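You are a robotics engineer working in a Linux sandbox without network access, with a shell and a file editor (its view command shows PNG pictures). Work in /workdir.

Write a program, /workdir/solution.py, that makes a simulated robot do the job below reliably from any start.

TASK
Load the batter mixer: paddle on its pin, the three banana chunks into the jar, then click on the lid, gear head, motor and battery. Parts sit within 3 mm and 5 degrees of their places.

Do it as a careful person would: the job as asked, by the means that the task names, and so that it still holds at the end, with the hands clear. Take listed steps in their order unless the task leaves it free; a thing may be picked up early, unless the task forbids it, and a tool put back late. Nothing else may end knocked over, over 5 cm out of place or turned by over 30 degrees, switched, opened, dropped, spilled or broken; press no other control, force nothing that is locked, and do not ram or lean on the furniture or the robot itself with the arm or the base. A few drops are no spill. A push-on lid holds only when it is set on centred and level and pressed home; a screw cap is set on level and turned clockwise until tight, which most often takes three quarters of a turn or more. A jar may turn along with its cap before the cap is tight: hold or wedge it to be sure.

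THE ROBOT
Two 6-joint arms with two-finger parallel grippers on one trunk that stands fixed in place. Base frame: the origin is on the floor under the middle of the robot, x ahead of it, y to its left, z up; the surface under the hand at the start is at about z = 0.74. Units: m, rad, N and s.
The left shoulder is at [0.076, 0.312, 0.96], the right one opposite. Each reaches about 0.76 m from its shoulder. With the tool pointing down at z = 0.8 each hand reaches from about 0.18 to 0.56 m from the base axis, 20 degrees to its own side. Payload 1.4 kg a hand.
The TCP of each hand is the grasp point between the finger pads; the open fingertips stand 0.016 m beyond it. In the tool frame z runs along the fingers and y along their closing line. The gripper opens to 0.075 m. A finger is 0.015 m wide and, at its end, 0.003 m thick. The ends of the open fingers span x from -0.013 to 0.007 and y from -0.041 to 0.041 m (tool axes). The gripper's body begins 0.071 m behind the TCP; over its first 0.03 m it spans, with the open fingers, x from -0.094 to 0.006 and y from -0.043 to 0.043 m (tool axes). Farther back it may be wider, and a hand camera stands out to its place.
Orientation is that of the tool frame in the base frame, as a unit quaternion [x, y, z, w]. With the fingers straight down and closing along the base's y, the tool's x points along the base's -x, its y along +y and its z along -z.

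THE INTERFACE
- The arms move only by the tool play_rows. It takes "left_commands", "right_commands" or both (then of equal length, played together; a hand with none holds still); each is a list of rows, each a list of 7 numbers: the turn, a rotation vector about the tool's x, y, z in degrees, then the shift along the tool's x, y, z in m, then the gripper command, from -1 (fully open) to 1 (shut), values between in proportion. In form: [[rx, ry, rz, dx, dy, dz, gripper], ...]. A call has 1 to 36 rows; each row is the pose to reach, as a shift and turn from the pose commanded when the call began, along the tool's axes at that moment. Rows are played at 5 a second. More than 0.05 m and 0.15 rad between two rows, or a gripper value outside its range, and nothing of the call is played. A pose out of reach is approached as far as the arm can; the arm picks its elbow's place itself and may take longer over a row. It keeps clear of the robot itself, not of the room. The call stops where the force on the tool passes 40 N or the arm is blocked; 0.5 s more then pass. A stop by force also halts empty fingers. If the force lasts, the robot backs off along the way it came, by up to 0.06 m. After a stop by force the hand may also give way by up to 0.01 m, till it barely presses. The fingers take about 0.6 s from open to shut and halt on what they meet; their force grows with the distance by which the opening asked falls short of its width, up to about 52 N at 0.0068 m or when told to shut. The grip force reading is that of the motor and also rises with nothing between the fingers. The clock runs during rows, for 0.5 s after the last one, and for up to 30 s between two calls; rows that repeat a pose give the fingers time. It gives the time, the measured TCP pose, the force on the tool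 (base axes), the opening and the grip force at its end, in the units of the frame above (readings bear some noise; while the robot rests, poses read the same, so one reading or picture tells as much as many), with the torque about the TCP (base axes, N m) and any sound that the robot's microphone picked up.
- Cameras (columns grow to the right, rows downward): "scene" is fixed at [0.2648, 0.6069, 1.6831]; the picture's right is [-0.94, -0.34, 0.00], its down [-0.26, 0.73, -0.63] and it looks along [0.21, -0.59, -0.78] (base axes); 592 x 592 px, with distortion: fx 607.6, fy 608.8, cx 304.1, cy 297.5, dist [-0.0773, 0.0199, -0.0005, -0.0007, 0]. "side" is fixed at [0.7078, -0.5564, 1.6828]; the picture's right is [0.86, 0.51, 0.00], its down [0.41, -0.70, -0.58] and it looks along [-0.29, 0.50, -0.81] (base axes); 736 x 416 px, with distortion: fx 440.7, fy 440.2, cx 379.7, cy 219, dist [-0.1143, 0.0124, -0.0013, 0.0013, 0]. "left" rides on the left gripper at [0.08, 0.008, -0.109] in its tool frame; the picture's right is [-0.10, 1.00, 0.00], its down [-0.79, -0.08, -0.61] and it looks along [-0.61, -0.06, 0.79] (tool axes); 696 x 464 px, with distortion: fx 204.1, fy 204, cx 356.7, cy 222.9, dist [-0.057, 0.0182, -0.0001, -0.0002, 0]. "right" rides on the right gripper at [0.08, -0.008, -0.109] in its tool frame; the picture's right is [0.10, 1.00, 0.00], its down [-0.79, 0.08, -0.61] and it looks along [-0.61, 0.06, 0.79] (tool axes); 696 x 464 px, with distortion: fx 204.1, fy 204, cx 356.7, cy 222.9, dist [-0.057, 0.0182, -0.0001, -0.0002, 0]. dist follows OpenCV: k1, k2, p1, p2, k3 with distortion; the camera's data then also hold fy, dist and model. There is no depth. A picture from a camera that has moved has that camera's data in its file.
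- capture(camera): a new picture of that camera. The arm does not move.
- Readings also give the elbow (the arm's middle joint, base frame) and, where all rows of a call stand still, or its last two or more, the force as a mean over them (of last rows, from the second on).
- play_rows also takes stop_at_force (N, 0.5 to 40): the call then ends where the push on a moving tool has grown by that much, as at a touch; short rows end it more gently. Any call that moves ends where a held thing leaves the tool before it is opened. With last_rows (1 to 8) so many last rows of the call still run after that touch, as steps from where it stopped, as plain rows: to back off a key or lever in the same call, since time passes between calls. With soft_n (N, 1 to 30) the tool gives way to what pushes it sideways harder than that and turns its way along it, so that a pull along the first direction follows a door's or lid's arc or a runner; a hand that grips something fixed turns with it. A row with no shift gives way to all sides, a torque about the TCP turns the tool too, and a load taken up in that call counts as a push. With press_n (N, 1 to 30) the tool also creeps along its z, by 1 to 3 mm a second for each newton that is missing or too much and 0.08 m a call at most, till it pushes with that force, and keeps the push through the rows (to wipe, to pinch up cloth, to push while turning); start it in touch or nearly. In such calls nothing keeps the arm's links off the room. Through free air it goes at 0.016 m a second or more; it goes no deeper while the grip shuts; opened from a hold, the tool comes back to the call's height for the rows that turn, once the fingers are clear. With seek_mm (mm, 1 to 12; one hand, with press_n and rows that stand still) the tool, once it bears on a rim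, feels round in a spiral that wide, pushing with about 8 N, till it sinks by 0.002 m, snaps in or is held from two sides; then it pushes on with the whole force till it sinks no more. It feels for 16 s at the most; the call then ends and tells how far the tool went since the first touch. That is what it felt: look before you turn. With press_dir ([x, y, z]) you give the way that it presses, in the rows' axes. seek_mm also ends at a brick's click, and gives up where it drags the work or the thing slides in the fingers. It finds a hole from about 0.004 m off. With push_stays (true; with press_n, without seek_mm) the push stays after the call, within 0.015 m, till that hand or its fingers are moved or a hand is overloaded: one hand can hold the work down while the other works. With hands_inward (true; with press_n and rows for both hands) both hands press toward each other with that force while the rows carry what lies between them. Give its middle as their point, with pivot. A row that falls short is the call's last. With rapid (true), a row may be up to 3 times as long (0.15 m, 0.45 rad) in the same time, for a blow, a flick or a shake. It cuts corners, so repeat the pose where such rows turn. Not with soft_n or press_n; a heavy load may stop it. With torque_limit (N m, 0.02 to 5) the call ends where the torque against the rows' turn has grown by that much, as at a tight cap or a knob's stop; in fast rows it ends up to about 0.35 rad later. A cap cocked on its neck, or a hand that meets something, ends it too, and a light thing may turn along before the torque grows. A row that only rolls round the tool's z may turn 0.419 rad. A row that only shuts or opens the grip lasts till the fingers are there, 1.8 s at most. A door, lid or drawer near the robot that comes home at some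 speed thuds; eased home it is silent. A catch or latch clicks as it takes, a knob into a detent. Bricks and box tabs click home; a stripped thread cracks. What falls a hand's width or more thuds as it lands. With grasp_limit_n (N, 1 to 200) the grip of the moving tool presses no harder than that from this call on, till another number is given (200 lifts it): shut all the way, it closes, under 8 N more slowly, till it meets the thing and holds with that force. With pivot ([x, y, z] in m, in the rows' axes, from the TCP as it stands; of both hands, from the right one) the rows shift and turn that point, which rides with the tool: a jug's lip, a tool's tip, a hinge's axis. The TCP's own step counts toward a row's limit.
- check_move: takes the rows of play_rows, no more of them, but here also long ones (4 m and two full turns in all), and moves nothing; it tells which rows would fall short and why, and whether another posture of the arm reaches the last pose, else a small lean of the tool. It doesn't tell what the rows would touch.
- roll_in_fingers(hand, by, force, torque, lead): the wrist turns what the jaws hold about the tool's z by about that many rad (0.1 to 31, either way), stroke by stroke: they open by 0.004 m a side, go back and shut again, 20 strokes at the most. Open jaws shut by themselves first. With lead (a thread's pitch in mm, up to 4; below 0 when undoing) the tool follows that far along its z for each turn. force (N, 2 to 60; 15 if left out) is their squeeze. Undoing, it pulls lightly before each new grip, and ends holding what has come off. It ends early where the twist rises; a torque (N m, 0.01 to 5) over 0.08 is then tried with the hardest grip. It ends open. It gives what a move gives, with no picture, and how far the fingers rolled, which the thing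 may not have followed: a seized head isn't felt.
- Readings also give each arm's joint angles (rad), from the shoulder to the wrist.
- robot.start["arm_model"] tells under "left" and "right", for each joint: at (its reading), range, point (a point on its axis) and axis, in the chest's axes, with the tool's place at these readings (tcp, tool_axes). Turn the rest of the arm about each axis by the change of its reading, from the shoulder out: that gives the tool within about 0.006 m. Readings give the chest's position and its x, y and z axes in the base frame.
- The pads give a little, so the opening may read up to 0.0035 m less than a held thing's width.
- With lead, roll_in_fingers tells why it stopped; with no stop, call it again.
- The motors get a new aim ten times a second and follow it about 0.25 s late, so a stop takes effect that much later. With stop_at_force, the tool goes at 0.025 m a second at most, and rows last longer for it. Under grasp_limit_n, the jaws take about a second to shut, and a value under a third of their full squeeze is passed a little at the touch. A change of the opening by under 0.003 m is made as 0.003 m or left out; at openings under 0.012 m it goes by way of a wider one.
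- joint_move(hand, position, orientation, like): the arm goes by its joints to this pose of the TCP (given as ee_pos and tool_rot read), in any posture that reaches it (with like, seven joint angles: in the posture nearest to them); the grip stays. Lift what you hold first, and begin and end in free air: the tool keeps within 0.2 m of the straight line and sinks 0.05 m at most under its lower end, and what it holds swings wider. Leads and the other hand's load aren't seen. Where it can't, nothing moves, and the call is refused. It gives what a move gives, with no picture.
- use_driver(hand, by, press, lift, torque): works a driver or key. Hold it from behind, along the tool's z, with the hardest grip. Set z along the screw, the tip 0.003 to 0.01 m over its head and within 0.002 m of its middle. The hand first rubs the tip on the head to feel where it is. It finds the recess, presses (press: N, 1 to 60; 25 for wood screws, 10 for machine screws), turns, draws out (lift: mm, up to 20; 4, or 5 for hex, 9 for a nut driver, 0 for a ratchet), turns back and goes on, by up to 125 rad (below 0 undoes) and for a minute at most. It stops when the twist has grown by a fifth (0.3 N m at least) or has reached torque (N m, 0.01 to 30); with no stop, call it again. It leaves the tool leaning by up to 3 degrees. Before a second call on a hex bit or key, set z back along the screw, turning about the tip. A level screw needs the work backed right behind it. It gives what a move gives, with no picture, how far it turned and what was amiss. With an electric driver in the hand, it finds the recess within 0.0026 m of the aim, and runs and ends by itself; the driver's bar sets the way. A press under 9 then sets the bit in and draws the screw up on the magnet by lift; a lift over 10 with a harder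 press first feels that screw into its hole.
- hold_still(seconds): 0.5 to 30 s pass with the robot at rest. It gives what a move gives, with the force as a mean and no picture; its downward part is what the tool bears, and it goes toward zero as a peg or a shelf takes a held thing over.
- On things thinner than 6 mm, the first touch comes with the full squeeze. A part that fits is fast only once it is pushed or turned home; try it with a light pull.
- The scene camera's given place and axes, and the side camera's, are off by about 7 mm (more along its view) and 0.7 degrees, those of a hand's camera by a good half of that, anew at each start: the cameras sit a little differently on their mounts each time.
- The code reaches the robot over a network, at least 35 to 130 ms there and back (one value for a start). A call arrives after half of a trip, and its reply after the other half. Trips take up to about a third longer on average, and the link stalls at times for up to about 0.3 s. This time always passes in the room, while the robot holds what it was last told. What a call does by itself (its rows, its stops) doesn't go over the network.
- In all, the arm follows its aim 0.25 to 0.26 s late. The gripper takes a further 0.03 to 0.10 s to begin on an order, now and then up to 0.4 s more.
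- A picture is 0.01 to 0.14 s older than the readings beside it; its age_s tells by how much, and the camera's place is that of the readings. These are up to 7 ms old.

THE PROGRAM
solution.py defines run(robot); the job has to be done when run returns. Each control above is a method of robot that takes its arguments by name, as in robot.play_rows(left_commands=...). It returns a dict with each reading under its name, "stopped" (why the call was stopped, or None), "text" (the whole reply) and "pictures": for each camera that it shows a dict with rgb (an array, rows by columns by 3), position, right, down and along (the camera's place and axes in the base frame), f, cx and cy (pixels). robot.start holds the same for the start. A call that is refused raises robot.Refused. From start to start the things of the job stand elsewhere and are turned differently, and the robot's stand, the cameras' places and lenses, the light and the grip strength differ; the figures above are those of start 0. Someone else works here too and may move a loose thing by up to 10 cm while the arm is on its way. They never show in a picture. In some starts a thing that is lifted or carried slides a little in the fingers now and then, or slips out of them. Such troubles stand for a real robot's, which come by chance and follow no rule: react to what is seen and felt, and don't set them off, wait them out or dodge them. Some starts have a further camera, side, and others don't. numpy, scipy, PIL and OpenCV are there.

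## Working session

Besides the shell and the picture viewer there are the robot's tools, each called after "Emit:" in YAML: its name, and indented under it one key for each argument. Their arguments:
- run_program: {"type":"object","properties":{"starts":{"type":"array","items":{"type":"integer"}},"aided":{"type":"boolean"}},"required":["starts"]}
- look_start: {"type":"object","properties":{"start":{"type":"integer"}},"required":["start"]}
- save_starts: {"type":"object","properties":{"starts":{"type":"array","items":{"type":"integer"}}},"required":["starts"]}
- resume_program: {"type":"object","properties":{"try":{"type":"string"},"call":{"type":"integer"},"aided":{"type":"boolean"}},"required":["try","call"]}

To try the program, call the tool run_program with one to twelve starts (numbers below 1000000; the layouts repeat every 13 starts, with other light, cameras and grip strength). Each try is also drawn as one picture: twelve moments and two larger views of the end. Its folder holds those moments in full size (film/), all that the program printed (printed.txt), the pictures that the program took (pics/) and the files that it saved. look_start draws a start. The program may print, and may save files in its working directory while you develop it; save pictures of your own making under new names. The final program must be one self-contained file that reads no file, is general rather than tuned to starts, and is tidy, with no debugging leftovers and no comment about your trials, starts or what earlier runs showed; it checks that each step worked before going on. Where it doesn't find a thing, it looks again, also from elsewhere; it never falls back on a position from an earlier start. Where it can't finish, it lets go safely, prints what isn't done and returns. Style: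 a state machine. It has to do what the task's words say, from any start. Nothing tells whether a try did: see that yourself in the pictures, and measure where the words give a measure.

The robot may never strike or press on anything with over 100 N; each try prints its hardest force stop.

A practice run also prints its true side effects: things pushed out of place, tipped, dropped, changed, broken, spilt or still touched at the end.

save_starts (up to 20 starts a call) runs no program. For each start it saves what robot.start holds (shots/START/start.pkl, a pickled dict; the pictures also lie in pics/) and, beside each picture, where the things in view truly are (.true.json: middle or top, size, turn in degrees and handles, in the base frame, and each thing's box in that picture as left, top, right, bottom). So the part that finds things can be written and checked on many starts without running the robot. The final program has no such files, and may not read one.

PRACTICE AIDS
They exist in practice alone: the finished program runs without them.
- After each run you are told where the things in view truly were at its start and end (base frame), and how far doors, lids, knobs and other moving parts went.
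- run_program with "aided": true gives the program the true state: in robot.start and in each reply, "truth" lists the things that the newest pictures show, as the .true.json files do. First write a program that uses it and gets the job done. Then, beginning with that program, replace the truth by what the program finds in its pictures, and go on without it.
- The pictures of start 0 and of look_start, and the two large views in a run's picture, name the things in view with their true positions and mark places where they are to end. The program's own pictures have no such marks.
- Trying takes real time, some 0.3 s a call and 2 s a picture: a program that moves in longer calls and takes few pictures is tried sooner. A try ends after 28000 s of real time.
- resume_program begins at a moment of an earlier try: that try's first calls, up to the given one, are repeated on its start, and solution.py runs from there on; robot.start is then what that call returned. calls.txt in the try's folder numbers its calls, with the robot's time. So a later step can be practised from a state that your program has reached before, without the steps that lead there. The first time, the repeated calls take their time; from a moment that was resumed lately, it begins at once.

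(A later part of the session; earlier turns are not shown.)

```bash
cd /workdir; cat src/p4_motion.py; cat dev/debug.py; cat dev/mk.sh
```

```text
# ---------------------------------------------------------------- moving the soft arms

STIFFNESS = np.array([80, 80, 80, 10, 10, 10.0])
FLEX = 0.0007
STEP_SHIFT, STEP_TURN, MOST_ROWS = 0.04, 0.13, 36


class Setback(Exception):
    """A step did not go as it should have."""


def read_joints(reply, side):
    """Joint readings, refined with the more finely given position of the tool."""
    q = np.array(reply[side + "_joint angles"], float)[[0, 1, 3, 4, 5, 6]]
    place = forward(side, q)[:3, 3]
    J = jacobian(side, q, place)[:3]
    return q + J.T @ np.linalg.solve(J @ J.T + 0.04 * np.eye(3), np.array(reply[side + "_ee_pos"]) - place)


def steps_between(side, a, b):
    """How many rows the way from one set of joint angles to another takes."""
    change = inverse(forward(side, a)) @ forward(side, b)
    return max(np.linalg.norm(change[:3, 3]) / STEP_SHIFT, np.linalg.norm(turn_vector(change[:3, :3])) / STEP_TURN,
               abs(b - a).max() / STEP_TURN)


class Body:
    """The robot with its two arms, and the scene that its readings and pictures keep up to date."""

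    def __init__(self, robot):
        self.robot = robot
        self.scene = Scene({side: read_joints(robot.start, side) for side in SIDES})
        self.arms = {side: Arm(self, side) for side in SIDES}
        self.clicks = 0

    def call(self, control, **arguments):
        try:
            reply = getattr(self.robot, control)(**arguments)
        except self.robot.Refused as refusal:
            raise Setback(f"{control} was refused: {refusal}")
        for side in SIDES:
            self.scene.move(side, read_joints(reply, side), reply[side + "_grip_width"])
        self.clicks += "click" in reply["text"].lower()
        return reply

    def picture(self, side):
        return Picture(self.robot.capture(camera=side)["pictures"][side], self.scene.cameras[side])


class Arm:
    """One arm. Goals are true joint angles; aims lead them by what friction and load take away."""

    def __init__(self, body, side):
        self.body, self.side, self.tool = body, side, body.scene.tools[side]
        self.aim, self.grip, self.weight = None, -1.0, 0.0
        self.friction = np.array([[0.4, 1.05, 0.9, 0.8, 0.5, 0.5], [0.4, 1.45, 1.0, 0.8, 0.5, 0.5]]) * DEG

    @property
    def joints(self):
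        return self.tool.joints + self.tool.local

    @property
    def width(self):
        return self.body.scene.widths[self.side]

    def pose(self):
        return self.tool.pose()

    def hold_here(self):
        """Make the commanded pose known by commanding the one that is read."""
        aim = self.tool.joints.copy()
        T = forward(self.side, aim)
        self.body.call("joint_move", hand=self.side, position=T[:3, 3].tolist(),
                       orientation=Rotation.from_matrix(T[:3, :3]).as_quat().tolist())
        self.aim = aim

    def play(self, aims, **options):
        if self.aim is None:
            self.hold_here()
        rows = [self.aim]
        for aim in np.clip(aims, JOINT_LOW + 0.01, JOINT_HIGH - 0.01):
            rows += list(np.linspace(rows[-1], aim, int(steps_between(self.side, rows[-1], aim)) + 2)[1:])
        for first in range(1, len(rows), MOST_ROWS):
            batch, start = rows[first:first + MOST_ROWS], inverse(forward(self.side, self.aim))
            changes = [start @ forward(self.side, aim) for aim in batch]
            commands = [[*(turn_vector(T[:3, :3]) / DEG).tolist(), *T[:3, 3].tolist(), self.grip] for T in changes]
            reply = self.body.call("play_rows", **{self.side + "_commands": commands}, **options)
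            self.aim = None if reply["stopped"] else batch[-1]
            if reply["stopped"]:
                raise Setback(f"the {self.side} arm stopped: {reply['stopped']}")

    def set_opening(self, width, **options):
        if self.aim is None:
            self.hold_here()
        self.grip = float(np.clip(1 - 2 * width / OPENING, -1, 1))
        self.play([self.aim], **options)

    def bend(self, q, force, point=None):
        """How far the aims have to lead for the tool to exert a force."""
        point = forward(self.side, q)[:3, 3] if point is None else point
        return jacobian(self.side, q, point)[:3].T @ force / STIFFNESS

    def lead(self, direction):
        return np.where(direction > 0, self.friction[0], self.friction[1]) * direction

    def follow(self, path, pace=0.8):
        """Go through joint waypoints, easing in and out."""
        path = np.array([self.joints, *path])
        marks = np.cumsum([0] + [steps_between(self.side, a, b) + 1e-6 for a, b in zip(path[:-1], path[1:])])
        count = int(marks[-1] / pace) + 3
        speed = np.minimum(np.minimum(np.arange(count) + 1, count - np.arange(count)), 3)
        stations = np.cumsum(np.append(0, speed)) / speed.sum() * marks[-1]
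        points = np.column_stack([np.interp(stations, marks, column) for column in path.T])
        direction, aims = np.zeros(6), []
        for before, q in zip(points[:-1], points[1:]):
            direction = np.clip(direction + (q - before) / (0.25 * DEG), -1, 1)
            aims.append(q - self.tool.local + 0.9 * self.lead(direction) + self.bend(q, UP * self.weight))
        self.play(aims + aims[-1:])
        if not self.weight:
            lag = (self.aim - self.tool.joints) * direction
            for joint in np.flatnonzero(abs(path[-1] - path[-2]) > 2 * DEG):
                row = int(direction[joint] < 0)
                self.friction[row, joint] += 0.3 * (np.clip(lag[joint], 0.1 * DEG, 2.5 * DEG) - self.friction[row, joint])

    def settle(self, goal, point, tolerance):
        """Creep up on a goal: roughly with the sticky big joints, then finely with the wrist."""
        J = jacobian(self.side, goal, point) * np.array([1, 1, 1, 0.04, 0.04, 0.04])[:, None]
        level = J * np.array([1, 1, 0.1, 1, 1, 1])[:, None]
        slack = np.array([0.15, 0.15, 0.2]) * DEG * max(1, tolerance / (0.7 * MM))
        for _ in range(12):
            error = goal - self.joints
            miss, coarse = J @ error, abs(error[:3]) > slack
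            if not coarse.any() and np.linalg.norm(miss[:2]) < tolerance and np.linalg.norm(miss[3:]) < 1.5 * tolerance:
                return
            step = error * np.append(coarse, [1, 1, 1])
            step[3:] += np.linalg.lstsq(level[:, 3:], level @ (error - step), rcond=None)[0]
            step[3:] *= abs(step[3:]) > np.array([0.06, 0.06, 0.2]) * DEG
            self.nudge(step)

    def nudge(self, step):
        """Move some joints a little while friction holds the others."""
        rest = self.tool.joints + self.bend(self.joints, UP * self.weight)
        sign, size = np.sign(step), 0.8 * abs(step)
        push = np.maximum((self.aim - rest) * sign + np.maximum(size, 0.08 * DEG), 0.7 * abs(self.lead(sign)) + size)
        self.play([rest + np.where(sign != 0, sign * push, 0.7 * (self.aim - rest))])

    def line(self, T):
        """Joint waypoints along the straight way to a tool pose."""
        path = straight(self.side, self.pose(), T)
        if path is None:
            raise Setback(f"the {self.side} arm cannot reach along its way")
        return path

    def go(self, T, point=None, tolerance=None, pace=0.3):
        """Take the tool straight to a pose, and settle there if a tolerance is given."""
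        path = self.line(T)
        if tolerance is None or abs(path[-1] - self.joints).max() > 0.8 * DEG:
            self.follow(path, pace)
        if tolerance is not None:
            self.settle(path[-1], T[:3, 3] if point is None else point, tolerance)

    def push(self, q, force, point):
        """Bear on what stops the tool at some joint angles with a force, by leading the aims."""
        aim = q - self.tool.local + self.bend(q, force + UP * self.weight, point) * (1 + FLEX * STIFFNESS)
        aim[1] += self.friction[0, 1] * min(1, np.linalg.norm(force) / 2)
        self.play([(self.aim + aim) / 2, aim, aim])


def straight(side, start, end):
    """Joint waypoints between two tool poses, or None if one is out of reach."""
    shift, swing = end[:3, 3] - start[:3, 3], turn_vector(end[:3, :3] @ start[:3, :3].T)
    shares = np.linspace(0, 1, int(np.linalg.norm(shift) / 0.012) + 2)[1:]
    path = solve_joints(side, np.array([pose(turn(swing * k) @ start[:3, :3], start[:3, 3] + shift * k) for k in shares]))
    return path if ((path > JOINT_LOW) & (path < JOINT_HIGH)).all() else None


# ======== debug
import pickle, time, os, sys, traceback
np.set_printoptions(precision=1, suppress=True, linewidth=170)
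KINDS={k.name:k for k in (JAR,SAUCER,PADDLE,CHUNK,LID,GEAR,MOTOR,BATTERY,PEG)}
TRUE={'mixer jar':JAR,'mixing paddle':PADDLE,'banana chunk':CHUNK,'splash lid':LID,'gear head':GEAR,'motor unit':MOTOR,'battery pack':BATTERY,'banana saucer':SAUCER}
class Dbg: calls=[];n=0;pics=[];job=None;log=None;truth=[];t0=time.time();quiet=0;t=0;state=''
def dump_scene(S):
    return dict(frames=[(type(f).__name__,getattr(f,'side',None) or (f.kind.name if isinstance(f,Thing) else None),S.frames.index(f.parent) if f.parent in S.frames else None,f.local.copy(),getattr(f,'joints',None),{k:v for k,v in vars(f).items() if isinstance(v,(int,float,bool))}) for f in S.frames],cov=S.covariance.copy(),widths=dict(S.widths),board=S.board)
def load_scene(d,S=None):
    S=S or Scene(PARKED);del S.frames[4:]
    for i,(tp,name,par,local,joints,more) in enumerate(d['frames']):
        if i>=4: S.frames.append(Thing(KINDS[name],local))
        S.frames[i].local=local;vars(S.frames[i]).update(more)
        if joints is not None: S.frames[i].joints=joints
    for f,e in zip(S.frames,d['frames']): f.parent=None if e[2] is None else S.frames[e[2]]
    S.covariance=d['cov'].copy();S.widths=dict(d['widths']);S.board=d['board'];return S
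def L(*a):
    if Dbg.log: print(*a,file=Dbg.log,flush=True)
def wrap(cls,name,after):
    f=getattr(cls,name)
    def g(self,*a,**k):
        r=f(self,*a,**k);after(self,r,*a,**k);return r
    setattr(cls,name,g)
def held_note():
    j=Dbg.job
    if j and j.thing and j.jar and j.thing in j.scene.frames and j.thing.kind is not CHUNK and j.thing.parent is not None:
        o,t=j.offset()
        if np.hypot(*o[:2])<.03: return f'off {np.array2string(j.jar.pose()[:3,:3]@o*1000,precision=2)} tilt {t/DEG:.1f}'
    return ''
def close_pics(S):
    for e in Dbg.pics[-4:]: e.setdefault('after',dump_scene(S))
_call=Body.call
def call(self,control,**k):
    close_pics(self.scene);Dbg.n+=1;r=_call(self,control,**k);Dbg.t=r['time'];Dbg.last=r;Dbg.calls.append(dict(n=Dbg.n,state=Dbg.state,k=k,r={a:b for a,b in r.items() if a not in('pictures','truth')},q={s:self.scene.tools[s].joints.copy() for s in SIDES},off={s:self.scene.tools[s].local.copy() for s in SIDES},before={s:self.arms[s].aim for s in SIDES},weight={s:self.arms[s].weight for s in SIDES}))
    h=k.get('hand') or [s for s in SIDES if s+'_commands' in k][0] if control!='hold_still' else 'left'
    extra=[l for l in r['text'].split('\n') if not l.startswith(('left_','right_','time','chest','truth','left joints','right joints'))]
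    if Dbg.state in VERBOSE or extra: L(f"   #{Dbg.n} {h[0]} n{len(k.get(h+'_commands',()))} F{np.array(r[h+'_force'])} w{r[h+'_grip_width']*1000:.1f} g{r[h+'_grip_force']}",held_note(),' | '.join(extra)[:200])
    return r
Body.call=call
def picture(self,side):
    Dbg.n+=1;r=self.robot.capture(camera=side);d=r['pictures'][side];Dbg.truth=r.get('truth') or []
    Dbg.pics.append(dict(n=Dbg.n,side=side,state=Dbg.state,pic={k:v for k,v in d.items() if k!='rgb'},png=cv2.imencode('.png',np.asarray(d['rgb']))[1],before=dump_scene(self.scene),truth=Dbg.truth))
    j=Dbg.job;tn=''
    if j.thing and j.thing.kind is not CHUNK:
        a=[t for t in Dbg.truth if TRUE.get(t['name']) is j.thing.kind];b=[t for t in Dbg.truth if t['name']=='mixer jar']
        if a and b and np.linalg.norm(np.array(a[0]['centre'][:2])-b[0]['centre'][:2])<.03: tn=f"TRUE d{(np.array(a[0]['centre'])-b[0]['centre'])[:2]*1000} foot{(a[0]['foot_top_z'][0]-b[0]['foot_top_z'][0])*1000:.0f} tilt{a[0]['tilt']} jar{b[0]['centre']}"
    L(f'  pic{len(Dbg.pics)-1} #{Dbg.n} {side}',tn);return Picture(d,self.scene.cameras[side])
Body.picture=picture
def err(t):
    c=[x for x in Dbg.truth if TRUE.get(x['name']) is t.kind]
    if not c: return ''
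    x=min(c,key=lambda x:np.linalg.norm(t.middle()-x['centre']));return f"e{(t.middle()-x['centre'])*1000} tl{angle_between(t.pose()[:3,2],UP)/DEG:.0f}/{x['tilt']}"
def on_fit(self,r,picture,frame,shape,*a,**k):
    Dbg.q=r
    if isinstance(frame,Thing): frame.q=r or 0.0
wrap(Estimate,'fit',on_fit)
wrap(Scene,'refit',lambda s,r,p,t,*a,**k: r is not None and not Dbg.quiet and (t.parent or t is Dbg.job.thing or t.kind is JAR or not r) and L(f'     {t.kind.name} {"ok" if r else "FAIL"} {Dbg.q:.2f}',err(t) if t.parent is None else '',held_note() if t is Dbg.job.thing else ''))
def on_find(s,r,p,k,*a,**kw):
    L('     find',k.name,r and f'{r.q:.2f} {err(r)}')
wrap(Scene,'find',on_find)
wrap(Scene,'find_board',lambda s,r,p:L('     board',np.round(s.board[:2,3],3).tolist(),round(np.arctan2(s.board[1,0],s.board[0,0])/DEG,1),[(t['centre'],t['yaw']) for t in Dbg.truth if 'board' in t['name']]))
def on_pick(s,r,*a):
    if r: G=r.grasp;L(f'     pick {r.side} c{r.cost:.1f} th{np.arctan2(-G[2,0],-G[2,2])/DEG:.0f} sk{np.arcsin(G[2,1])/DEG:.0f} h{G[2,3]*1000:.0f} staged={r.staged} q{solve_joints(r.side,s.thing.pose()@G)/DEG}')
    else: L('     pick none')
wrap(Planner,'pick',on_pick)
_hold=Job.check_hold
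def check_hold(self,*a):
    Dbg.quiet=1;b=self.thing.local;T=None
    try: _hold(self,*a)
    finally: Dbg.quiet=0
    t=self.thing;S=self.scene;sv=S.save();q=S.fit(a[0],t,t.shape,S.screens(a[0],t),9);S.restore(sv)
    L(f'     hold q{q:.2f} slid {np.linalg.norm((t.local@inverse(b))[:3,3])*1000:.1f}mm {angle_between(b[:3,2],t.local[:3,2])/DEG:.1f}deg w{self.arm.width*1000:.1f}',held_note())
Job.check_hold=check_hold
_settle=Arm.settle
def settle(self,goal,point,tol):
    n=Dbg.n;_settle(self,goal,point,tol);L(f'     settle {Dbg.n-n} calls',jacobian(self.side,goal,point)[:3]@(goal-self.joints)*1000,'lag',(self.aim-self.tool.joints-self.bend(self.joints,UP*self.weight))/DEG)
Arm.settle=settle
def state(name):
    f=getattr(Job,name)
    def g(self):
        Dbg.state=name;L(f'== {name} {self.steps[0].name if self.steps else ""} #{Dbg.n} t={Dbg.t:.0f} real={time.time()-Dbg.t0:.0f}')
        if name in SAVE_AT:
            d={k:v for k,v in vars(self).items() if k not in('body','scene','arms','thing','arm','steps','pick')}
            pickle.dump(dict(n=Dbg.n,state=name,scene=dump_scene(self.scene),vars=d,steps=[k.name for k in self.steps],pick=self.pick and tuple(self.pick),thing=self.scene.frames.index(self.thing) if self.thing in self.scene.frames else None,arm=self.arm and self.arm.side,arms={s:{k:v for k,v in vars(a).items() if k not in('body','tool')} for s,a in self.arms.items()}),open(f'state{Dbg.n}_{name}.pkl','wb'))
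        if STOP(self,name): return None
        try: return f(self)
        except Setback as e: L('  !! ',e);raise
    g.__name__=name;setattr(Job,name,g)
SAVE_AT=('choose','carry','insert');VERBOSE=('insert','release','stage');RESUME=None;STOP=lambda job,name:False
for n in 'survey choose approach grasp carry stage drop align insert release recover finish give_up'.split(): state(n)
def run(robot):
    Dbg.log=open('log.txt','w');Dbg.pics=[];Dbg.calls=[];Dbg.n=0;Dbg.t0=time.time();job=Dbg.job=Job(robot)
    if RESUME:
        d=pickle.load(open(RESUME,'rb'));load_scene(d['scene'],job.scene);vars(job).update(d['vars']);job.steps=[KINDS[k] for k in d['steps']];Dbg.n=d['n']
        job.pick=d['pick'] and Pick(*d['pick']);job.thing=d['thing'] and job.scene.frames[d['thing']];job.arm=d['arm'] and job.arms[d['arm']]
        for s,v in d['arms'].items(): vars(job.arms[s]).update(v)
        job.survey=getattr(job,d['state'])
    try: job.run()
    except Exception: L(traceback.format_exc());print(traceback.format_exc()[-500:])
    finally: close_pics(job.scene);pickle.dump(Dbg.calls,open('calls.pkl','wb'));pickle.dump(Dbg.pics,open('pics.pkl','wb'));print('left to do',len(job.steps),'calls',Dbg.n,'real %.0f'%(time.time()-Dbg.t0))
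#!/bin/bash
# usage: mk.sh [python lines appended]
cd /workdir; cat src/p[0-9]*.py dev/debug.py > solution.py; for a in "$@"; do echo "$a" >> solution.py; done; python3 -m py_compile solution.py
```

```bash
cd /workdir; sed -n '/== approach/,$p' runs/013_start1/log.txt | cut -c1-220
```

```text
== approach paddle #6 t=7 real=13
     pick left c0.0 th40 sk0 h60 staged=False q[ 14.5  27.  119.2  -6.7  90.1  -0.3]
  pic2 #9 left 
     jar ok 0.64 e[4.8 3.5 0.9] tl0/0 
     find paddle 0.82 e[0.1 3.3 0.1] tl1/0
     pick left c0.0 th40 sk0 h60 staged=False q[ 14.3  26.3 120.3  -7.4  90.   -0.5]
== grasp paddle #9 t=18 real=23
     settle 1 calls [-0.6  0.  -1. ] lag [ 0.2  0.8 -0.7 -1.   0.3  0.1]
  pic3 #12 left 
     paddle ok 0.74 e[-0.2  3.2  0.1] tl1/0 
     settle 4 calls [ 0.4 -0.8 -1.2] lag [ 0.2  0.2  0.8 -1.2 -0.3  0. ]
  pic4 #17 left 
     paddle ok 0.74 e[-2.5  3.9  0.2] tl1/0 
  pic5 #20 left 
     hold q0.77 slid 2.4mm 1.0deg w14.9 
== carry paddle #20 t=30 real=36
== align paddle #21 t=36 real=44
  pic6 #22 left TRUE d[4. 2.] foot116 tilt2 jar[0.54, 0.006, 0.804]
     hold q0.65 slid 0.1mm 0.1deg w14.9 off [-0.96 -1.3  91.76] tilt 0.3
     jar ok 0.64 e[3.1 4.7 0.8] tl0/0 
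     settle 1 calls [ 1.4 -0.5  1.9] lag [ 0.2  0.1  1.1 -1.3  0.4  0.7]
     settle 7 calls [-0.4  0.  -1.5] lag [ 0.   0.6  0.9 -0.8 -0.4 -0.1]
  pic7 #35 left TRUE d[ 2. -3.] foot74 tilt2 jar[0.54, 0.006, 0.804]
     hold q0.60 slid 0.1mm 0.5deg w14.9 off [ 1.98 -0.79 48.47] tilt 0.2
     jar ok 0.63 e[3.  5.  0.8] tl0/0 
  pic8 #36 right TRUE d[ 2. -3.] foot74 tilt2 jar[0.54, 0.006, 0.804]
     jar ok 0.65 e[2.9 5.  0.8] tl0/0 
     paddle ok 0.37  off [ 1.24 -2.18 48.87] tilt 0.8
     settle 12 calls [0.4 0.  0.1] lag [-0.1  0.3 -0.2 -1.  -0.2 -0. ]
  pic9 #50 left TRUE d[ 1. -1.] foot69 tilt1 jar[0.54, 0.006, 0.804]
     hold q0.57 slid 0.2mm 0.1deg w14.9 off [ 0.36 -0.71 44.  ] tilt 0.3
     jar ok 0.66 e[2.2 5.5 0.8] tl0/0 
  pic10 #51 right TRUE d[ 1. -1.] foot69 tilt1 jar[0.54, 0.006, 0.804]
     jar ok 0.65 e[2.7 5.6 0.8] tl0/0 
     paddle ok 0.42  off [ 0.28 -0.64 43.5 ] tilt 0.6
     settle 12 calls [-0.3  0.6 -1.9] lag [-0.1  1.  -1.5  1.   0.3  0.1]
  pic11 #64 left TRUE d[ 2. -2.] foot72 tilt1 jar[0.54, 0.006, 0.804]
     hold q0.57 slid 0.1mm 0.1deg w14.9 off [ 1.25 -1.24 46.06] tilt 0.3
     jar ok 0.65 e[2.4 5.9 0.8] tl0/0 
  pic12 #65 right TRUE d[ 2. -2.] foot72 tilt1 jar[0.54, 0.006, 0.804]
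     jar ok 0.67 e[2.5 5.6 0.8] tl0/0 
     paddle ok 0.41  off [ 1.07 -1.94 46.22] tilt 0.3
     settle 12 calls [0.1 0.  0.7] lag [-0.3 -0.3 -0.4 -0.7 -0.4  0. ]
  pic13 #79 left TRUE d[ 1. -1.] foot68 tilt1 jar[0.54, 0.006, 0.804]
     hold q0.57 slid 0.2mm 0.1deg w14.9 off [ 0.83 -0.92 43.43] tilt 0.1
     jar ok 0.64 e[2.2 5.8 0.8] tl0/0 
  pic14 #80 right TRUE d[ 1. -1.] foot68 tilt1 jar[0.54, 0.006, 0.804]
     jar ok 0.67 e[2.4 5.6 0.8] tl0/0 
     paddle ok 0.48  off [ 0.27 -1.06 42.66] tilt 0.3
     settle 12 calls [ 0.9 -0.1  0.4] lag [-0.1 -0.1 -0.4 -1.  -0.4 -0. ]
  pic15 #93 left TRUE d[0. 0.] foot69 tilt1 jar[0.54, 0.006, 0.804]
     hold q0.55 slid 0.2mm 0.0deg w14.9 off [-0.01 -0.74 43.69] tilt 0.2
     jar ok 0.65 e[2.1 5.3 0.8] tl0/0 
  pic16 #94 right TRUE d[1. 0.] foot69 tilt1 jar[0.54, 0.006, 0.804]
     jar ok 0.66 e[2.1 5.1 0.8] tl0/0 
     paddle ok 0.43  off [-0.11  0.05 43.63] tilt 0.4
     settle 3 calls [ 0.1 -0.   1. ] lag [-0.1 -0.   0.9 -1.3  0.3 -0. ]
  pic17 #98 left TRUE d[ 2. -1.] foot69 tilt0 jar[0.54, 0.006, 0.804]
     hold q0.54 slid 0.2mm 0.2deg w14.9 off [ 0.83 -0.81 43.06] tilt 0.3
     jar ok 0.64 e[1.9 4.9 0.8] tl0/0 
  pic18 #99 right TRUE d[ 2. -1.] foot69 tilt0 jar[0.54, 0.006, 0.804]
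     jar ok 0.67 e[2.  5.1 0.8] tl0/0 
     paddle ok 0.47  off [ 1.06 -0.53 43.34] tilt 0.2
     settle 9 calls [-0.1 -0.1  1. ] lag [-0.1 -0.1 -0.3 -0.2 -0.6 -0. ]
  pic19 #109 left TRUE d[ 1. -1.] foot69 tilt0 jar[0.54, 0.006, 0.804]
     hold q0.57 slid 0.2mm 0.1deg w14.9 off [ 1.12 -0.82 43.07] tilt 0.1
     jar ok 0.64 e[1.9 5.2 0.8] tl0/0 
  pic20 #110 right TRUE d[ 1. -1.] foot69 tilt0 jar[0.54, 0.006, 0.804]
     jar ok 0.67 e[2.1 5.  0.8] tl0/0 
     paddle ok 0.47  off [ 0.58 -1.15 42.92] tilt 0.0
== insert paddle #110 t=109 real=150
   #111 l n1 F[-1.3  1.2  1.7] w14.9 g59.9 off [ 0.12 -1.59 42.38] tilt 0.1 
   #112 l n1 F[-3.   2.3  1.3] w14.9 g60.1 off [ 0.24 -1.18 41.88] tilt 0.1 
   #113 l n1 F[-2.5  1.5  1.4] w14.9 g60.7 off [-1.25 -1.36 37.9 ] tilt 0.5 
   #114 l n17 F[ 1.4 -1.5  3.5] w14.9 g59.9 off [ 0.71 -0.22  5.56] tilt 0.1 
  pic21 #115 left TRUE d[ 1. -1.] foot33 tilt0 jar[0.54, 0.006, 0.804]
     hold q0.50 slid 0.3mm 0.2deg w14.9 off [ 0.6  -0.23  5.56] tilt 0.3
     jar ok 0.57 e[1.7 5.2 0.8] tl0/0 
  pic22 #116 right TRUE d[ 1. -1.] foot33 tilt0 jar[0.54, 0.006, 0.804]
     jar ok 0.69 e[2.  5.  0.8] tl0/0 
     paddle ok 0.37  off [ 0.45 -0.55  7.03] tilt 0.3
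   #117 l n3 F[-3.2  1.4  4.1] w14.9 g60.2 off [-1.21  0.2   0.03] tilt 0.2 
   #118 l n3 F[ 1.3 -1.8 10.6] w14.9 g60.5 off [-2.06  0.6  -2.05] tilt 0.5 
   #119 l n3 F[ 0.5 -1.  17. ] w14.9 g60.1 off [-4.57  1.1  -5.08] tilt 0.8 
   #120 l n3 F[-0.3 -1.4 22.8] w14.9 g60.0 off [-7.84  2.49 -9.27] tilt 1.5 
   #121 l n3 F[ 0.1 -0.8 26.6] w14.9 g59.7 off [-11.05   3.47 -16.96] tilt 2.3 
   #122 l n3 F[-1.7  1.4  3.2] w14.9 g59.6 off [-3.63  0.04 -1.73] tilt 0.1 stops so far: 1 | stopped in row 3 (left hand): the arm was blocked; the commanded pose is now the measured one
  !!  the left arm stopped: stopped in row 3 (left hand): the arm was blocked; the commanded pose is now the measured one
== recover paddle #122 t=125 real=180
== give_up paddle #122 t=125 real=180
```

```bash
cd /workdir; cat src/p1_math.py src/p2_shapes.py
```

```text
import itertools
from collections import namedtuple

import cv2
import numpy as np
from scipy.spatial import ConvexHull
from scipy.spatial.transform import Rotation

MM = 0.001
DEG = np.pi / 180
UP = np.array([0.0, 0.0, 1.0])


# ---------------------------------------------------------------- geometry

def unit(v):
    v = np.asarray(v, float)
    return v / np.maximum(np.linalg.norm(v, axis=-1, keepdims=True), 1e-12)


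def turn(vector):
    return cv2.Rodrigues(np.asarray(vector, float))[0]


def turn_vector(R):
    return Rotation.from_matrix(R).as_rotvec()


def turn_between(a, b):
    normal = np.cross(a, b)
    return turn(unit(normal) * np.arctan2(np.linalg.norm(normal), a @ b))


def angle_between(a, b):
    return np.arctan2(np.linalg.norm(np.cross(a, b)), a @ b)


def rx(a):
    c, s = np.cos(a), np.sin(a)
    return np.array([[1, 0, 0], [0, c, -s], [0, s, c]])


def ry(a):
    c, s = np.cos(a), np.sin(a)
    return np.array([[c, 0, s], [0, 1, 0], [-s, 0, c]])


def rz(a):
    c, s = np.cos(a), np.sin(a)
    return np.array([[c, -s, 0], [s, c, 0], [0, 0, 1]])


def pose(R=None, p=(0, 0, 0)):
    T = np.eye(4)
    T[:3, 3] = p
    if R is not None:
        T[:3, :3] = R
    return T


def inverse(T):
    return pose(T[:3, :3].T, -T[:3, :3].T @ T[:3, 3])


def apply(T, points):
    return np.asarray(points) @ T[:3, :3].T + T[:3, 3]


def shifted(T, by):
    moved = np.array(T)
    moved[..., :3, 3] += by
    return moved


def lifted(T, height):
    return shifted(T, UP * height)


def leaning(heading, tilt):
    """Tool axes with the fingers down, then pitched forward along the heading."""
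    return rz(heading) @ ry(np.pi - tilt)


# ---------------------------------------------------------------- kinematics

SIDES = {"left": -1.0, "right": 1.0}
JOINT_LOW = np.array([-2.583, -1.536, 0.24, -1.536, 0.035, -2.059])
JOINT_HIGH = np.array([3.019, 2.059, 3.054, 1.536, 3.107, 2.059])
UPPER_ARM, FOREARM, WRIST = 0.264, np.array([0.245, 0.0, 0.06]), 0.074
TCP_FROM_WRIST = np.array([0.044, 0.0, 0.1663])
TOOL_AXES = ry(np.pi / 2)


def shoulder(side):
    return np.array([0.06, -0.3 * SIDES[side], 0.96])


def bearing(side, point):
    offset = point - shoulder(side)
    return np.arctan2(offset[1], offset[0])


def chain(side, q):
    """The tool's pose, a point on each joint's axis, and those axes."""
    s = SIDES[side]
    base = rz(s * q[0])
    points = [shoulder(side), shoulder(side) + base[:, 0] * 0.02]
    points.append(points[-1] + base @ ry(q[1])[:, 2] * UPPER_ARM)
    points.append(points[-1] + base @ ry(q[1] + q[2] - np.pi / 2) @ FOREARM)
    pitched = base @ ry(q[1] + q[2] + q[3] - np.pi / 2)
    points += [points[-1] + pitched[:, 0] * WRIST] * 2
    R = pitched @ rz(-s * (q[4] - np.pi / 2)) @ rx(s * q[5]) @ TOOL_AXES
    axes = [s * UP, base[:, 1], base[:, 1], base[:, 1], -s * pitched[:, 2], s * R[:, 2]]
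    return pose(R, points[-1] + R @ TCP_FROM_WRIST), np.array(points), np.array(axes)


def forward(side, q):
    return chain(side, q)[0]


def jacobian(side, q, point):
    """Speed of a point that rides with the tool, and the tool's spin, for each joint."""
    _, points, axes = chain(side, q)
    return np.vstack([np.cross(axes, point - points).T, axes.T])


def solve_joints(side, T):
    """The joint angles for one or many tool poses; NaN where the arm is too short."""
    s, R = SIDES[side], T[..., :3, :3]
    x, y, z = np.moveaxis(T[..., :3, 3] - R @ TCP_FROM_WRIST - shoulder(side), -1, 0)
    swing = np.arctan2(y, x)
    ahead = np.cos(swing)[..., None] * R[..., 0, :] + np.sin(swing)[..., None] * R[..., 1, :]
    aside = np.cos(swing)[..., None] * R[..., 1, :] - np.sin(swing)[..., None] * R[..., 0, :]
    yaw, pitch = np.arcsin(np.clip(aside[..., 2], -1, 1)), np.arctan2(-R[..., 2, 2], ahead[..., 2])
    out, up = np.hypot(x, y) - 0.02 - WRIST * np.cos(pitch), z + WRIST * np.sin(pitch)
    forearm = np.linalg.norm(FOREARM)
    cosine = (out ** 2 + up ** 2 - UPPER_ARM ** 2 - forearm ** 2) / (2 * UPPER_ARM * forearm)
    bend = np.arccos(np.where(abs(cosine) <= 1, cosine, np.nan))
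    lift = np.arctan2(out, up) - np.arctan2(forearm * np.sin(bend), UPPER_ARM + forearm * cosine)
    elbow = bend + np.arctan2(FOREARM[2], FOREARM[0])
    nod = (pitch - lift - elbow + 1.5 * np.pi) % (2 * np.pi) - np.pi
    level = ahead[..., 1] * np.cos(pitch) - R[..., 2, 1] * np.sin(pitch)
    roll = np.arctan2(ahead[..., 1] * np.sin(pitch) + R[..., 2, 1] * np.cos(pitch),
                      aside[..., 1] * np.cos(yaw) - level * np.sin(yaw))
    return np.stack([s * swing, lift, elbow, nod, np.pi / 2 - s * yaw, s * roll], axis=-1)


# ---------------------------------------------------------------- shapes

ANY, TEAL, ORANGE, DARK, WHITE, BANANA, BLUE = range(7)


class Outline:
    """Points on a shape's edges, their direction, the way into the shape, and the paint on that side."""

    def __init__(self, points, tangents, inwards, paints):
        self.points, self.tangents, self.inwards, self.paints = points, tangents, inwards, paints


class Turned:
    """A body of revolution, from rows of (radius mm, height mm, paint of the next face, marks).

    The rows run from the middle of the underside outward, up and back in.
    Marks: "+" the crease shows, "o" the circle always shows (glass), "-" the circle is of no use,
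    "x" the next face's flanks are of no use.
    """

    CELL, BORDER = 0.25 * MM, 240

    def __init__(self, rows, opaque=None, bulk=None):
        self.profile = np.array([row[:2] for row in rows], float) * MM
        self.paints = [row[2] for row in rows]
        self.marks = [row[3] if len(row) > 3 else "" for row in rows]
        self.runs = unit(np.diff(self.profile, axis=0))
        self.normals = self.runs[:, ::-1] * [1, -1]
        self.radius, self.height = self.profile.max(axis=0)
        self.core = cv2.erode(self.section(opaque or rows), np.ones((7, 7), np.uint8))
        solid = self.section(bulk or rows)
        self.field = self.CELL * (cv2.distanceTransform(1 - solid, cv2.DIST_L2, 5)
                                  - cv2.distanceTransform(solid, cv2.DIST_L2, 5))
        self.skin = self.dots(np.array([row[:2] for row in bulk or rows]) * MM)

    def section(self, rows):
        corners = np.array([row[:2] for row in rows], float) * MM / self.CELL
        corners = np.vstack([corners, corners[::-1] * [-1, 1]]) + [0, self.BORDER]
        size = np.ceil(corners.max(axis=0)).astype(int) + self.BORDER
        return cv2.fillPoly(np.zeros(size[::-1], np.uint8), [np.round(corners).astype(np.int32)], 1)

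    def look_up(self, table, points):
        row = np.clip(points[..., 2] / self.CELL + self.BORDER + 0.5, 0, len(table) - 1)
        column = np.minimum(np.hypot(points[..., 0], points[..., 1]) / self.CELL + 0.5, table.shape[1] - 1)
        return table[row.astype(int), column.astype(int)]

    def distance(self, points):
        return self.look_up(self.field, points)

    @staticmethod
    def dots(profile):
        """Points all over a profile's surface."""
        rings = np.vstack([np.linspace(a, b, 1 + int(np.linalg.norm(b - a) / 0.012), endpoint=False)
                           for a, b in zip(profile[:-1], profile[1:])])
        return np.array([(r * np.cos(angle), r * np.sin(angle), z) for r, z in rings
                         for angle in np.linspace(0, 2 * np.pi, int(min(4 + r / MM * 0.7, 24)), endpoint=False)])

    def hides(self, points, eye):
        hidden = np.zeros(len(points), bool)
        low = self.profile[:, 1].min()
        span = np.hypot(self.radius, (self.height - low) / 2)
        length = np.linalg.norm(eye - points, axis=1)
        rays = (eye - points) / length[:, None]
        middle = UP * (self.height + low) / 2 - points
        nearest = np.clip((middle * rays).sum(axis=1), 0, length)
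        close = np.linalg.norm(middle - rays * nearest[:, None], axis=1) < span
        steps = np.clip(nearest[close, None] + np.linspace(-span, span, 60), 0, length[close, None])
        hidden[close] = self.look_up(self.core, points[close, None] + steps[..., None] * rays[close, None]).any(axis=1)
        return hidden

    def outline(self, eye, spacing):
        away, toward = max(np.hypot(eye[0], eye[1]), 1e-6), np.arctan2(eye[1], eye[0])
        pieces = []

        def add(place, angles, tangent, inward, paint):
            table = np.empty((len(angles), 10))
            table[:, :2], table[:, 2], table[:, 3:6], table[:, 6:9], table[:, 9] = place, angles, tangent, inward, paint
            pieces.append(table)

        for i in range(1, len(self.runs)):
            (r, z), marks = self.profile[i], self.marks[i]
            (before, after), paints = self.runs[i - 1:i + 1], self.paints[i - 1:i + 1]
            if "-" not in marks:
                count = max(10, int(2 * np.pi * r / spacing))
                angles = (np.arange(count) + 0.5) * 2 * np.pi / count
                first, second = [n[0] * (away * np.cos(angles) - r) + n[1] * (eye[2] - z) > 0
                                 for n in self.normals[i - 1:i + 1]]
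                convex = before[0] * after[1] - before[1] * after[0] > 0.01
                shown = ((first != second) & convex) | (first & second & ("+" in marks or paints[0] != paints[1]))
                shown |= "o" in marks
                later = second & (~first | ((paints[1] or 99) < (paints[0] or 99)))
                add((r, z), angles[shown & later], (0, 1, 0), (after[0], 0, after[1]), paints[1])
                add((r, z), angles[shown & ~later], (0, 1, 0), (-before[0], 0, -before[1]), paints[0])
            n = self.normals[i]
            if n[0] > 0.3 and "x" not in marks:
                count = int(np.linalg.norm(self.profile[i + 1] - self.profile[i]) / spacing + 0.5)
                places = self.profile[i] + np.outer((np.arange(count) + 0.5) / max(count, 1),
                                                    self.profile[i + 1] - self.profile[i])
                cosine = (places[:, 0] - n[1] / n[0] * (eye[2] - places[:, 1])) / away
                places, cosine = places[abs(cosine) < 0.98], cosine[abs(cosine) < 0.98]
                for sign in (1, -1):
                    add(places, sign * np.arccos(cosine), (after[0], 0, after[1]), (-n[0], 0, -n[1]), paints[1])
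        table = np.vstack(pieces)
        c, s = np.cos(table[:, 2] + toward), np.sin(table[:, 2] + toward)

        def swung(v):
            return np.column_stack([v[:, 0] * c - v[:, 1] * s, v[:, 0] * s + v[:, 1] * c, v[:, 2]])

        points = np.column_stack([table[:, 0] * c, table[:, 0] * s, table[:, 1]])
        return Outline(points, swung(table[:, 3:6]), swung(table[:, 6:9]), table[:, 9].astype(int))


class Crossed:
    """A body of revolution with a bar through it."""

    def __init__(self, stem, bar, place):
        self.stem, self.bar, self.place, self.back = stem, bar, place, inverse(place)
        self.radius, self.height, self.distance = stem.radius, stem.height, stem.distance
        self.skin = np.vstack([stem.skin, apply(place, bar.skin)])

    def hides(self, points, eye):
        return self.stem.hides(points, eye) | self.bar.hides(apply(self.back, points), apply(self.back, eye))

    def outline(self, eye, spacing):
        stem, bar, R = self.stem.outline(eye, spacing), self.bar.outline(apply(self.back, eye), spacing), self.place[:3, :3]
        return Outline(np.vstack([stem.points, apply(self.place, bar.points)]), np.vstack([stem.tangents, bar.tangents @ R.T]),
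                       np.vstack([stem.inwards, bar.inwards @ R.T]), np.concatenate([stem.paints, bar.paints]))


class Wire:
    """A shape known by straight runs of edge: (corner points, way into the shape), all of one paint."""

    def __init__(self, lines, paint):
        self.lines, self.paint = lines, paint

    def hides(self, points, eye):
        return np.zeros(len(points), bool)

    def outline(self, eye, spacing):
        rows = []
        for corners, inward in self.lines:
            for a, b in zip(corners[:-1], corners[1:]):
                count = max(1, int(np.linalg.norm(b - a) / spacing))
                points = a + np.outer((np.arange(count) + 0.5) / count, b - a)
                rows.append(np.hstack([points, np.tile([*unit(b - a), *inward], (count, 1))]))
        rows = np.vstack(rows)
        return Outline(rows[:, :3], rows[:, 3:6], rows[:, 6:], np.full(len(rows), self.paint))


class Block:
    """A convex solid, from its corners in mm."""

    def __init__(self, corners, grain=10):
        corners = np.array(corners, float) * MM
        hull = ConvexHull(corners)
        self.planes = np.unique(hull.equations.round(7), axis=0)
        sides = {tuple(sorted(pair)) for face in hull.simplices for pair in itertools.combinations(face, 2)}
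        points = np.vstack([np.linspace(corners[a], corners[b], 2 + int(np.linalg.norm(corners[a] - corners[b]) / MM / grain))
                            for a, b in sorted(sides)])
        spread = np.unique(np.round(points / (grain * MM)), axis=0, return_index=True)[1]
        self.corners, self.middle = corners[hull.vertices], corners.mean(axis=0)
        self.points, self.span = np.vstack([self.corners, points[spread]]), np.linalg.norm(corners - self.middle, axis=1).max()

    def distance(self, points):
        return (points @ self.planes[:, :3].T + self.planes[:, 3]).max(axis=-1)

    def hides(self, points, eye, margin=1.5 * MM):
        start = points @ self.planes[:, :3].T + self.planes[:, 3] - margin
        rate = (eye - points) @ self.planes[:, :3].T
        crossing = -start / np.where(abs(rate) < 1e-9, 1e-9, rate)
        enter = np.where(rate <= -1e-9, crossing, 0).max(axis=1)
        leave = np.where(rate > -1e-9, crossing, 1).min(axis=1)
        return np.maximum(enter, 0) < np.minimum(leave, 1)


def box(xs, ys, zs):
    return list(itertools.product(xs, ys, zs))


OPENING = 0.075
FINGER_BACK = np.array([(-6.3, 0.45, 14.3), (-9.7, 0.35, 10), (-15, 0.4, 4.1), (-20, 0.6, -1.9), (-25, 0.9, -7.5),
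                        (-30.3, 1.3, -13.2), (-35.7, 1.75, -18.5), (-40, 1.85, -25)]) * MM
FINGER_FRONT = np.array([(7, 2.4, 15), (7, 4.75, 5.5), (7, 5.9, -0.3), (7, 7.2, -8.3), (7, 8.05, -12.2),
                         (7, 10.15, -17.3), (7, 14, -26.6), (7, 17.45, -35), (7, 20.55, -42.1), (7, 23.25, -49)]) * MM
FINGER_KNUCKLE = [(7, 0, -12), (7, 8, -12), (-29, 0, -12), (-29, 6, -12)]
FINGER = [box((-6, 7), (0, 2.4), (16,)) + FINGER_KNUCKLE,
          FINGER_KNUCKLE + box((7,), (0, 25), (-52, -70)) + box((-90,), (0, 10), (-56, -70))]
FINGERS = {sign: [Block(np.array(corners) * [1, sign, 1], grain) for corners, grain in zip(FINGER, (6, 14))]
           for sign in (1, -1)}
PALM = Block(box((-94, 6), (-45, 45), (-62, -101)), 20)
CUFF = Block(box((-82, -6), (-36, 36), (-101, -200)), 30)


def camera_mount(side):
    s = -SIDES[side]
    u, _, v = np.linalg.svd(np.array([[-0.0975 * s, 0.9952, 0], [-0.7865, -0.0771 * s, -0.6128],
                                      [-0.61, -0.0598 * s, 0.7902]]).T)
    return pose(u @ v, [0.08, 0.008 * s, -0.109])


CAMERA_CASE = {side: Block(np.vstack([apply(camera_mount(side), np.array(box((-15, 15), (-15, 15), (-26, 2))) * MM) / MM,
                                      box((0,), (-10, 10), (-125, -150))]), 20) for side in SIDES}


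def gripper_blocks(width):
    """The gripper's solids at an opening, each with its place in the tool's frame."""
    fingers = [(block, pose(p=(0, sign * width / 2, 0))) for sign in FINGERS for block in FINGERS[sign]]
    return fingers + [(PALM, pose()), (CUFF, pose())]


UPPER_LINK = Block(box((-42, 42), (-42, 42), (-30, 300)), 60)
FORE_LINK = Block(box((-42, 42), (-38, 38), (-40, 280)), 60)
WRIST_LINK = Block(box((-40, 40), (-38, 38), (-30, 110)), 40)


def arm_blocks(side, q, width):
    """All of an arm's solids, each with its pose."""
    T, points, axes = chain(side, q)
    blocks = [(block, T @ place) for block, place in gripper_blocks(width)] + [(CAMERA_CASE[side], T)]
    for block, a, b in zip((WRIST_LINK, FORE_LINK, UPPER_LINK), points[3:0:-1], points[4:1:-1]):
        blocks.append((block, pose(np.column_stack([np.cross(axes[1], unit(b - a)), axes[1], unit(b - a)]), a)))
    return blocks


def finger_edges(width):
    """The edges of the fingers that the hand's own camera sees against the room."""
    lines = []
    for sign in (1, -1):
        for corners, inward in ((FINGER_BACK, 1), (FINGER_FRONT, -1)):
            lines.append(((corners + [0, width / 2, 0]) * [1, sign, 1], (0, inward * sign, 0)))
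        tip = np.array([(7, 0.4, 15.6), (7, 2.2, 15.6)]) * MM
        lines.append(((tip + [0, width / 2, 0]) * [1, sign, 1], (0, 0, -1)))
    return Wire(lines, ANY)


class Kind:
    """A sort of thing: its shape, the patch of paint that gives it away, and how it is held and fitted.

    patch: (paint, height, inner radius, outer radius); grip: (radius, heights for the pads, the best first);
    seat: the height of its foot over the jar's foot when home; travel: how far it slides in to get there.
    Lengths are in mm, the weight is in N; enough: the share of its edges that has to show for it to count as seen.
    """

    def __init__(self, name, shape, patch, grip=(0,), seat=0, travel=0, weight=0, enough=0.5):
        self.name, self.shape, self.weight, self.enough = name, shape, weight, enough
        self.paint, self.patch = patch[0], np.array(patch[1:]) * MM
        self.grip_radius, self.grip_heights = grip[0] * MM, np.array(grip[1:]) * MM
        self.opening = min(2 * self.grip_radius + 20 * MM, OPENING)
        self.seat, self.travel = seat * MM, travel * MM


JAR = Kind("jar", Turned(
    [(0, 0, ANY), (58.1, 0, DARK), (58.1, 4.2, DARK), (50.1, 7, ANY, "-"), (53.5, 101, ANY, "o"), (51, 101, ANY, "-"),
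     (47.6, 24.7, ANY, "o"), (8, 24.7, ANY, "-"), (8, 26.4, ANY, "-"), (2.8, 26.4, ANY, "-"), (2.8, 65.5, ANY, "-"), (0, 66, ANY)],
    opaque=[(0, 0), (58, 0), (58, 4.2), (47.6, 7), (47.6, 24.7), (0, 24.7)],
    bulk=[(0, 0), (58, 0), (58, 5), (51, 7), (54, 101), (50.5, 101), (47.5, 25), (0, 25)]),
    (DARK, 4, 48, 60), enough=0.38)
SAUCER = Kind("saucer", Turned(
    [(0, 0, ANY), (50, 0, BLUE, "-x"), (75, 11, BLUE, "-x"), (75, 11.8, BLUE, "o"), (50, 5, BLUE, "-"), (0, 5, BLUE)],
    opaque=[(0, 0), (50, 0), (50, 4), (0, 4)]), (BLUE, 9, 40, 72), enough=0.4)
PADDLE = Kind("paddle", Crossed(
    Turned([(0, 0, ANY), (8, 0, WHITE), (8, 69.7, WHITE), (5, 69.7, ANY, "-"), (5, 88, ANY, "-"), (3, 91.7, ANY),
            (0, 91.7, ANY)]),
    Turned([(0, -40, WHITE), (2.2, -39.3, WHITE), (3.4, -37, WHITE, "-"), (3.4, 37, WHITE, "-"), (2.2, 39.3, WHITE),
            (0, 40, WHITE)]), pose(ry(np.pi / 2), UP * 7 * MM)),
    (WHITE, 38, 0, 9), (8, 60, 64), seat=26.4, travel=40, weight=0.15)
CHUNK = Kind("banana chunk", Turned(
    [(0, 0, BANANA), (14.4, 0, BANANA), (14.4, 26.4, BANANA, "+"), (0, 26.4, BANANA)]), (BANANA, 16, 0, 13),
    (14.4, 20, 14), weight=0.15)
LID = Kind("lid", Turned(
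    [(0, 0, ANY), (49, 0, TEAL, "-x"), (49, 6.7, TEAL, "-"), (56.8, 6.7, TEAL), (56.8, 11, TEAL), (48, 10.3, ANY),
     (20, 10.1, TEAL), (20, 33.2, TEAL), (6.1, 33.2, ANY, "o"), (6.1, 20, ANY, "-"), (0, 20, ANY)]),
    (TEAL, 10, 46, 58), (20, 30), seat=94, travel=18, weight=0.4)
GEAR = Kind("gear head", Turned(
    [(0, 12, ANY), (20.5, 12, ANY, "-"), (20.5, 0, DARK, "-"), (25.8, 0, DARK), (25.8, 25.2, DARK), (23.5, 31.5, DARK),
     (11.9, 31.5, ANY), (11.9, 40, ANY), (9.8, 43.5, ANY), (0, 43.5, ANY)]),
    (DARK, 18, 0, 23), (25.8, 21, 24), seat=116, travel=12, weight=0.6)
MOTOR = Kind("motor", Turned(
    [(0, 12, ANY), (12.5, 12, ANY, "-"), (12.5, 0, WHITE, "+"), (23.4, 0, WHITE), (23.4, 23.4, TEAL), (23.4, 55.5, WHITE),
     (23.4, 76.8, WHITE), (21.3, 77.9, WHITE), (14.8, 77.9, DARK), (14.8, 85.8, DARK), (12.1, 87.5, DARK), (0, 87.5, DARK)]),
    (TEAL, 39.5, 0, 16), (23.4, 45, 55, 33, 22, 13), seat=148, travel=12, weight=1.5, enough=0.45)
BATTERY = Kind("battery", Turned(
    [(0, 10, ANY), (16, 10, ANY, "-"), (16, 0, ORANGE, "+"), (23.45, 0, ORANGE), (23.45, 31.3, ORANGE), (22.2, 34, ORANGE),
     (19.65, 36, ORANGE), (8.1, 36, ANY), (0, 36, ANY)]),
    (ORANGE, 20, 0, 20), (23.45, 21, 26), seat=226, travel=10, weight=0.8)

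PEG = Kind("peg", Turned([(0, 0, ANY), (3, 0, ANY), (3, 30, ANY), (0, 30, ANY)]), (ANY, 0, 0, 0))

TABLE_TOP, BOARD_TOP = 0.740, 0.754
BOARD_SIZE = np.array([0.12, 0.43])
BOARD = Block(box((-120, 120), (-430, 430), (-14, 0)), 200)
```

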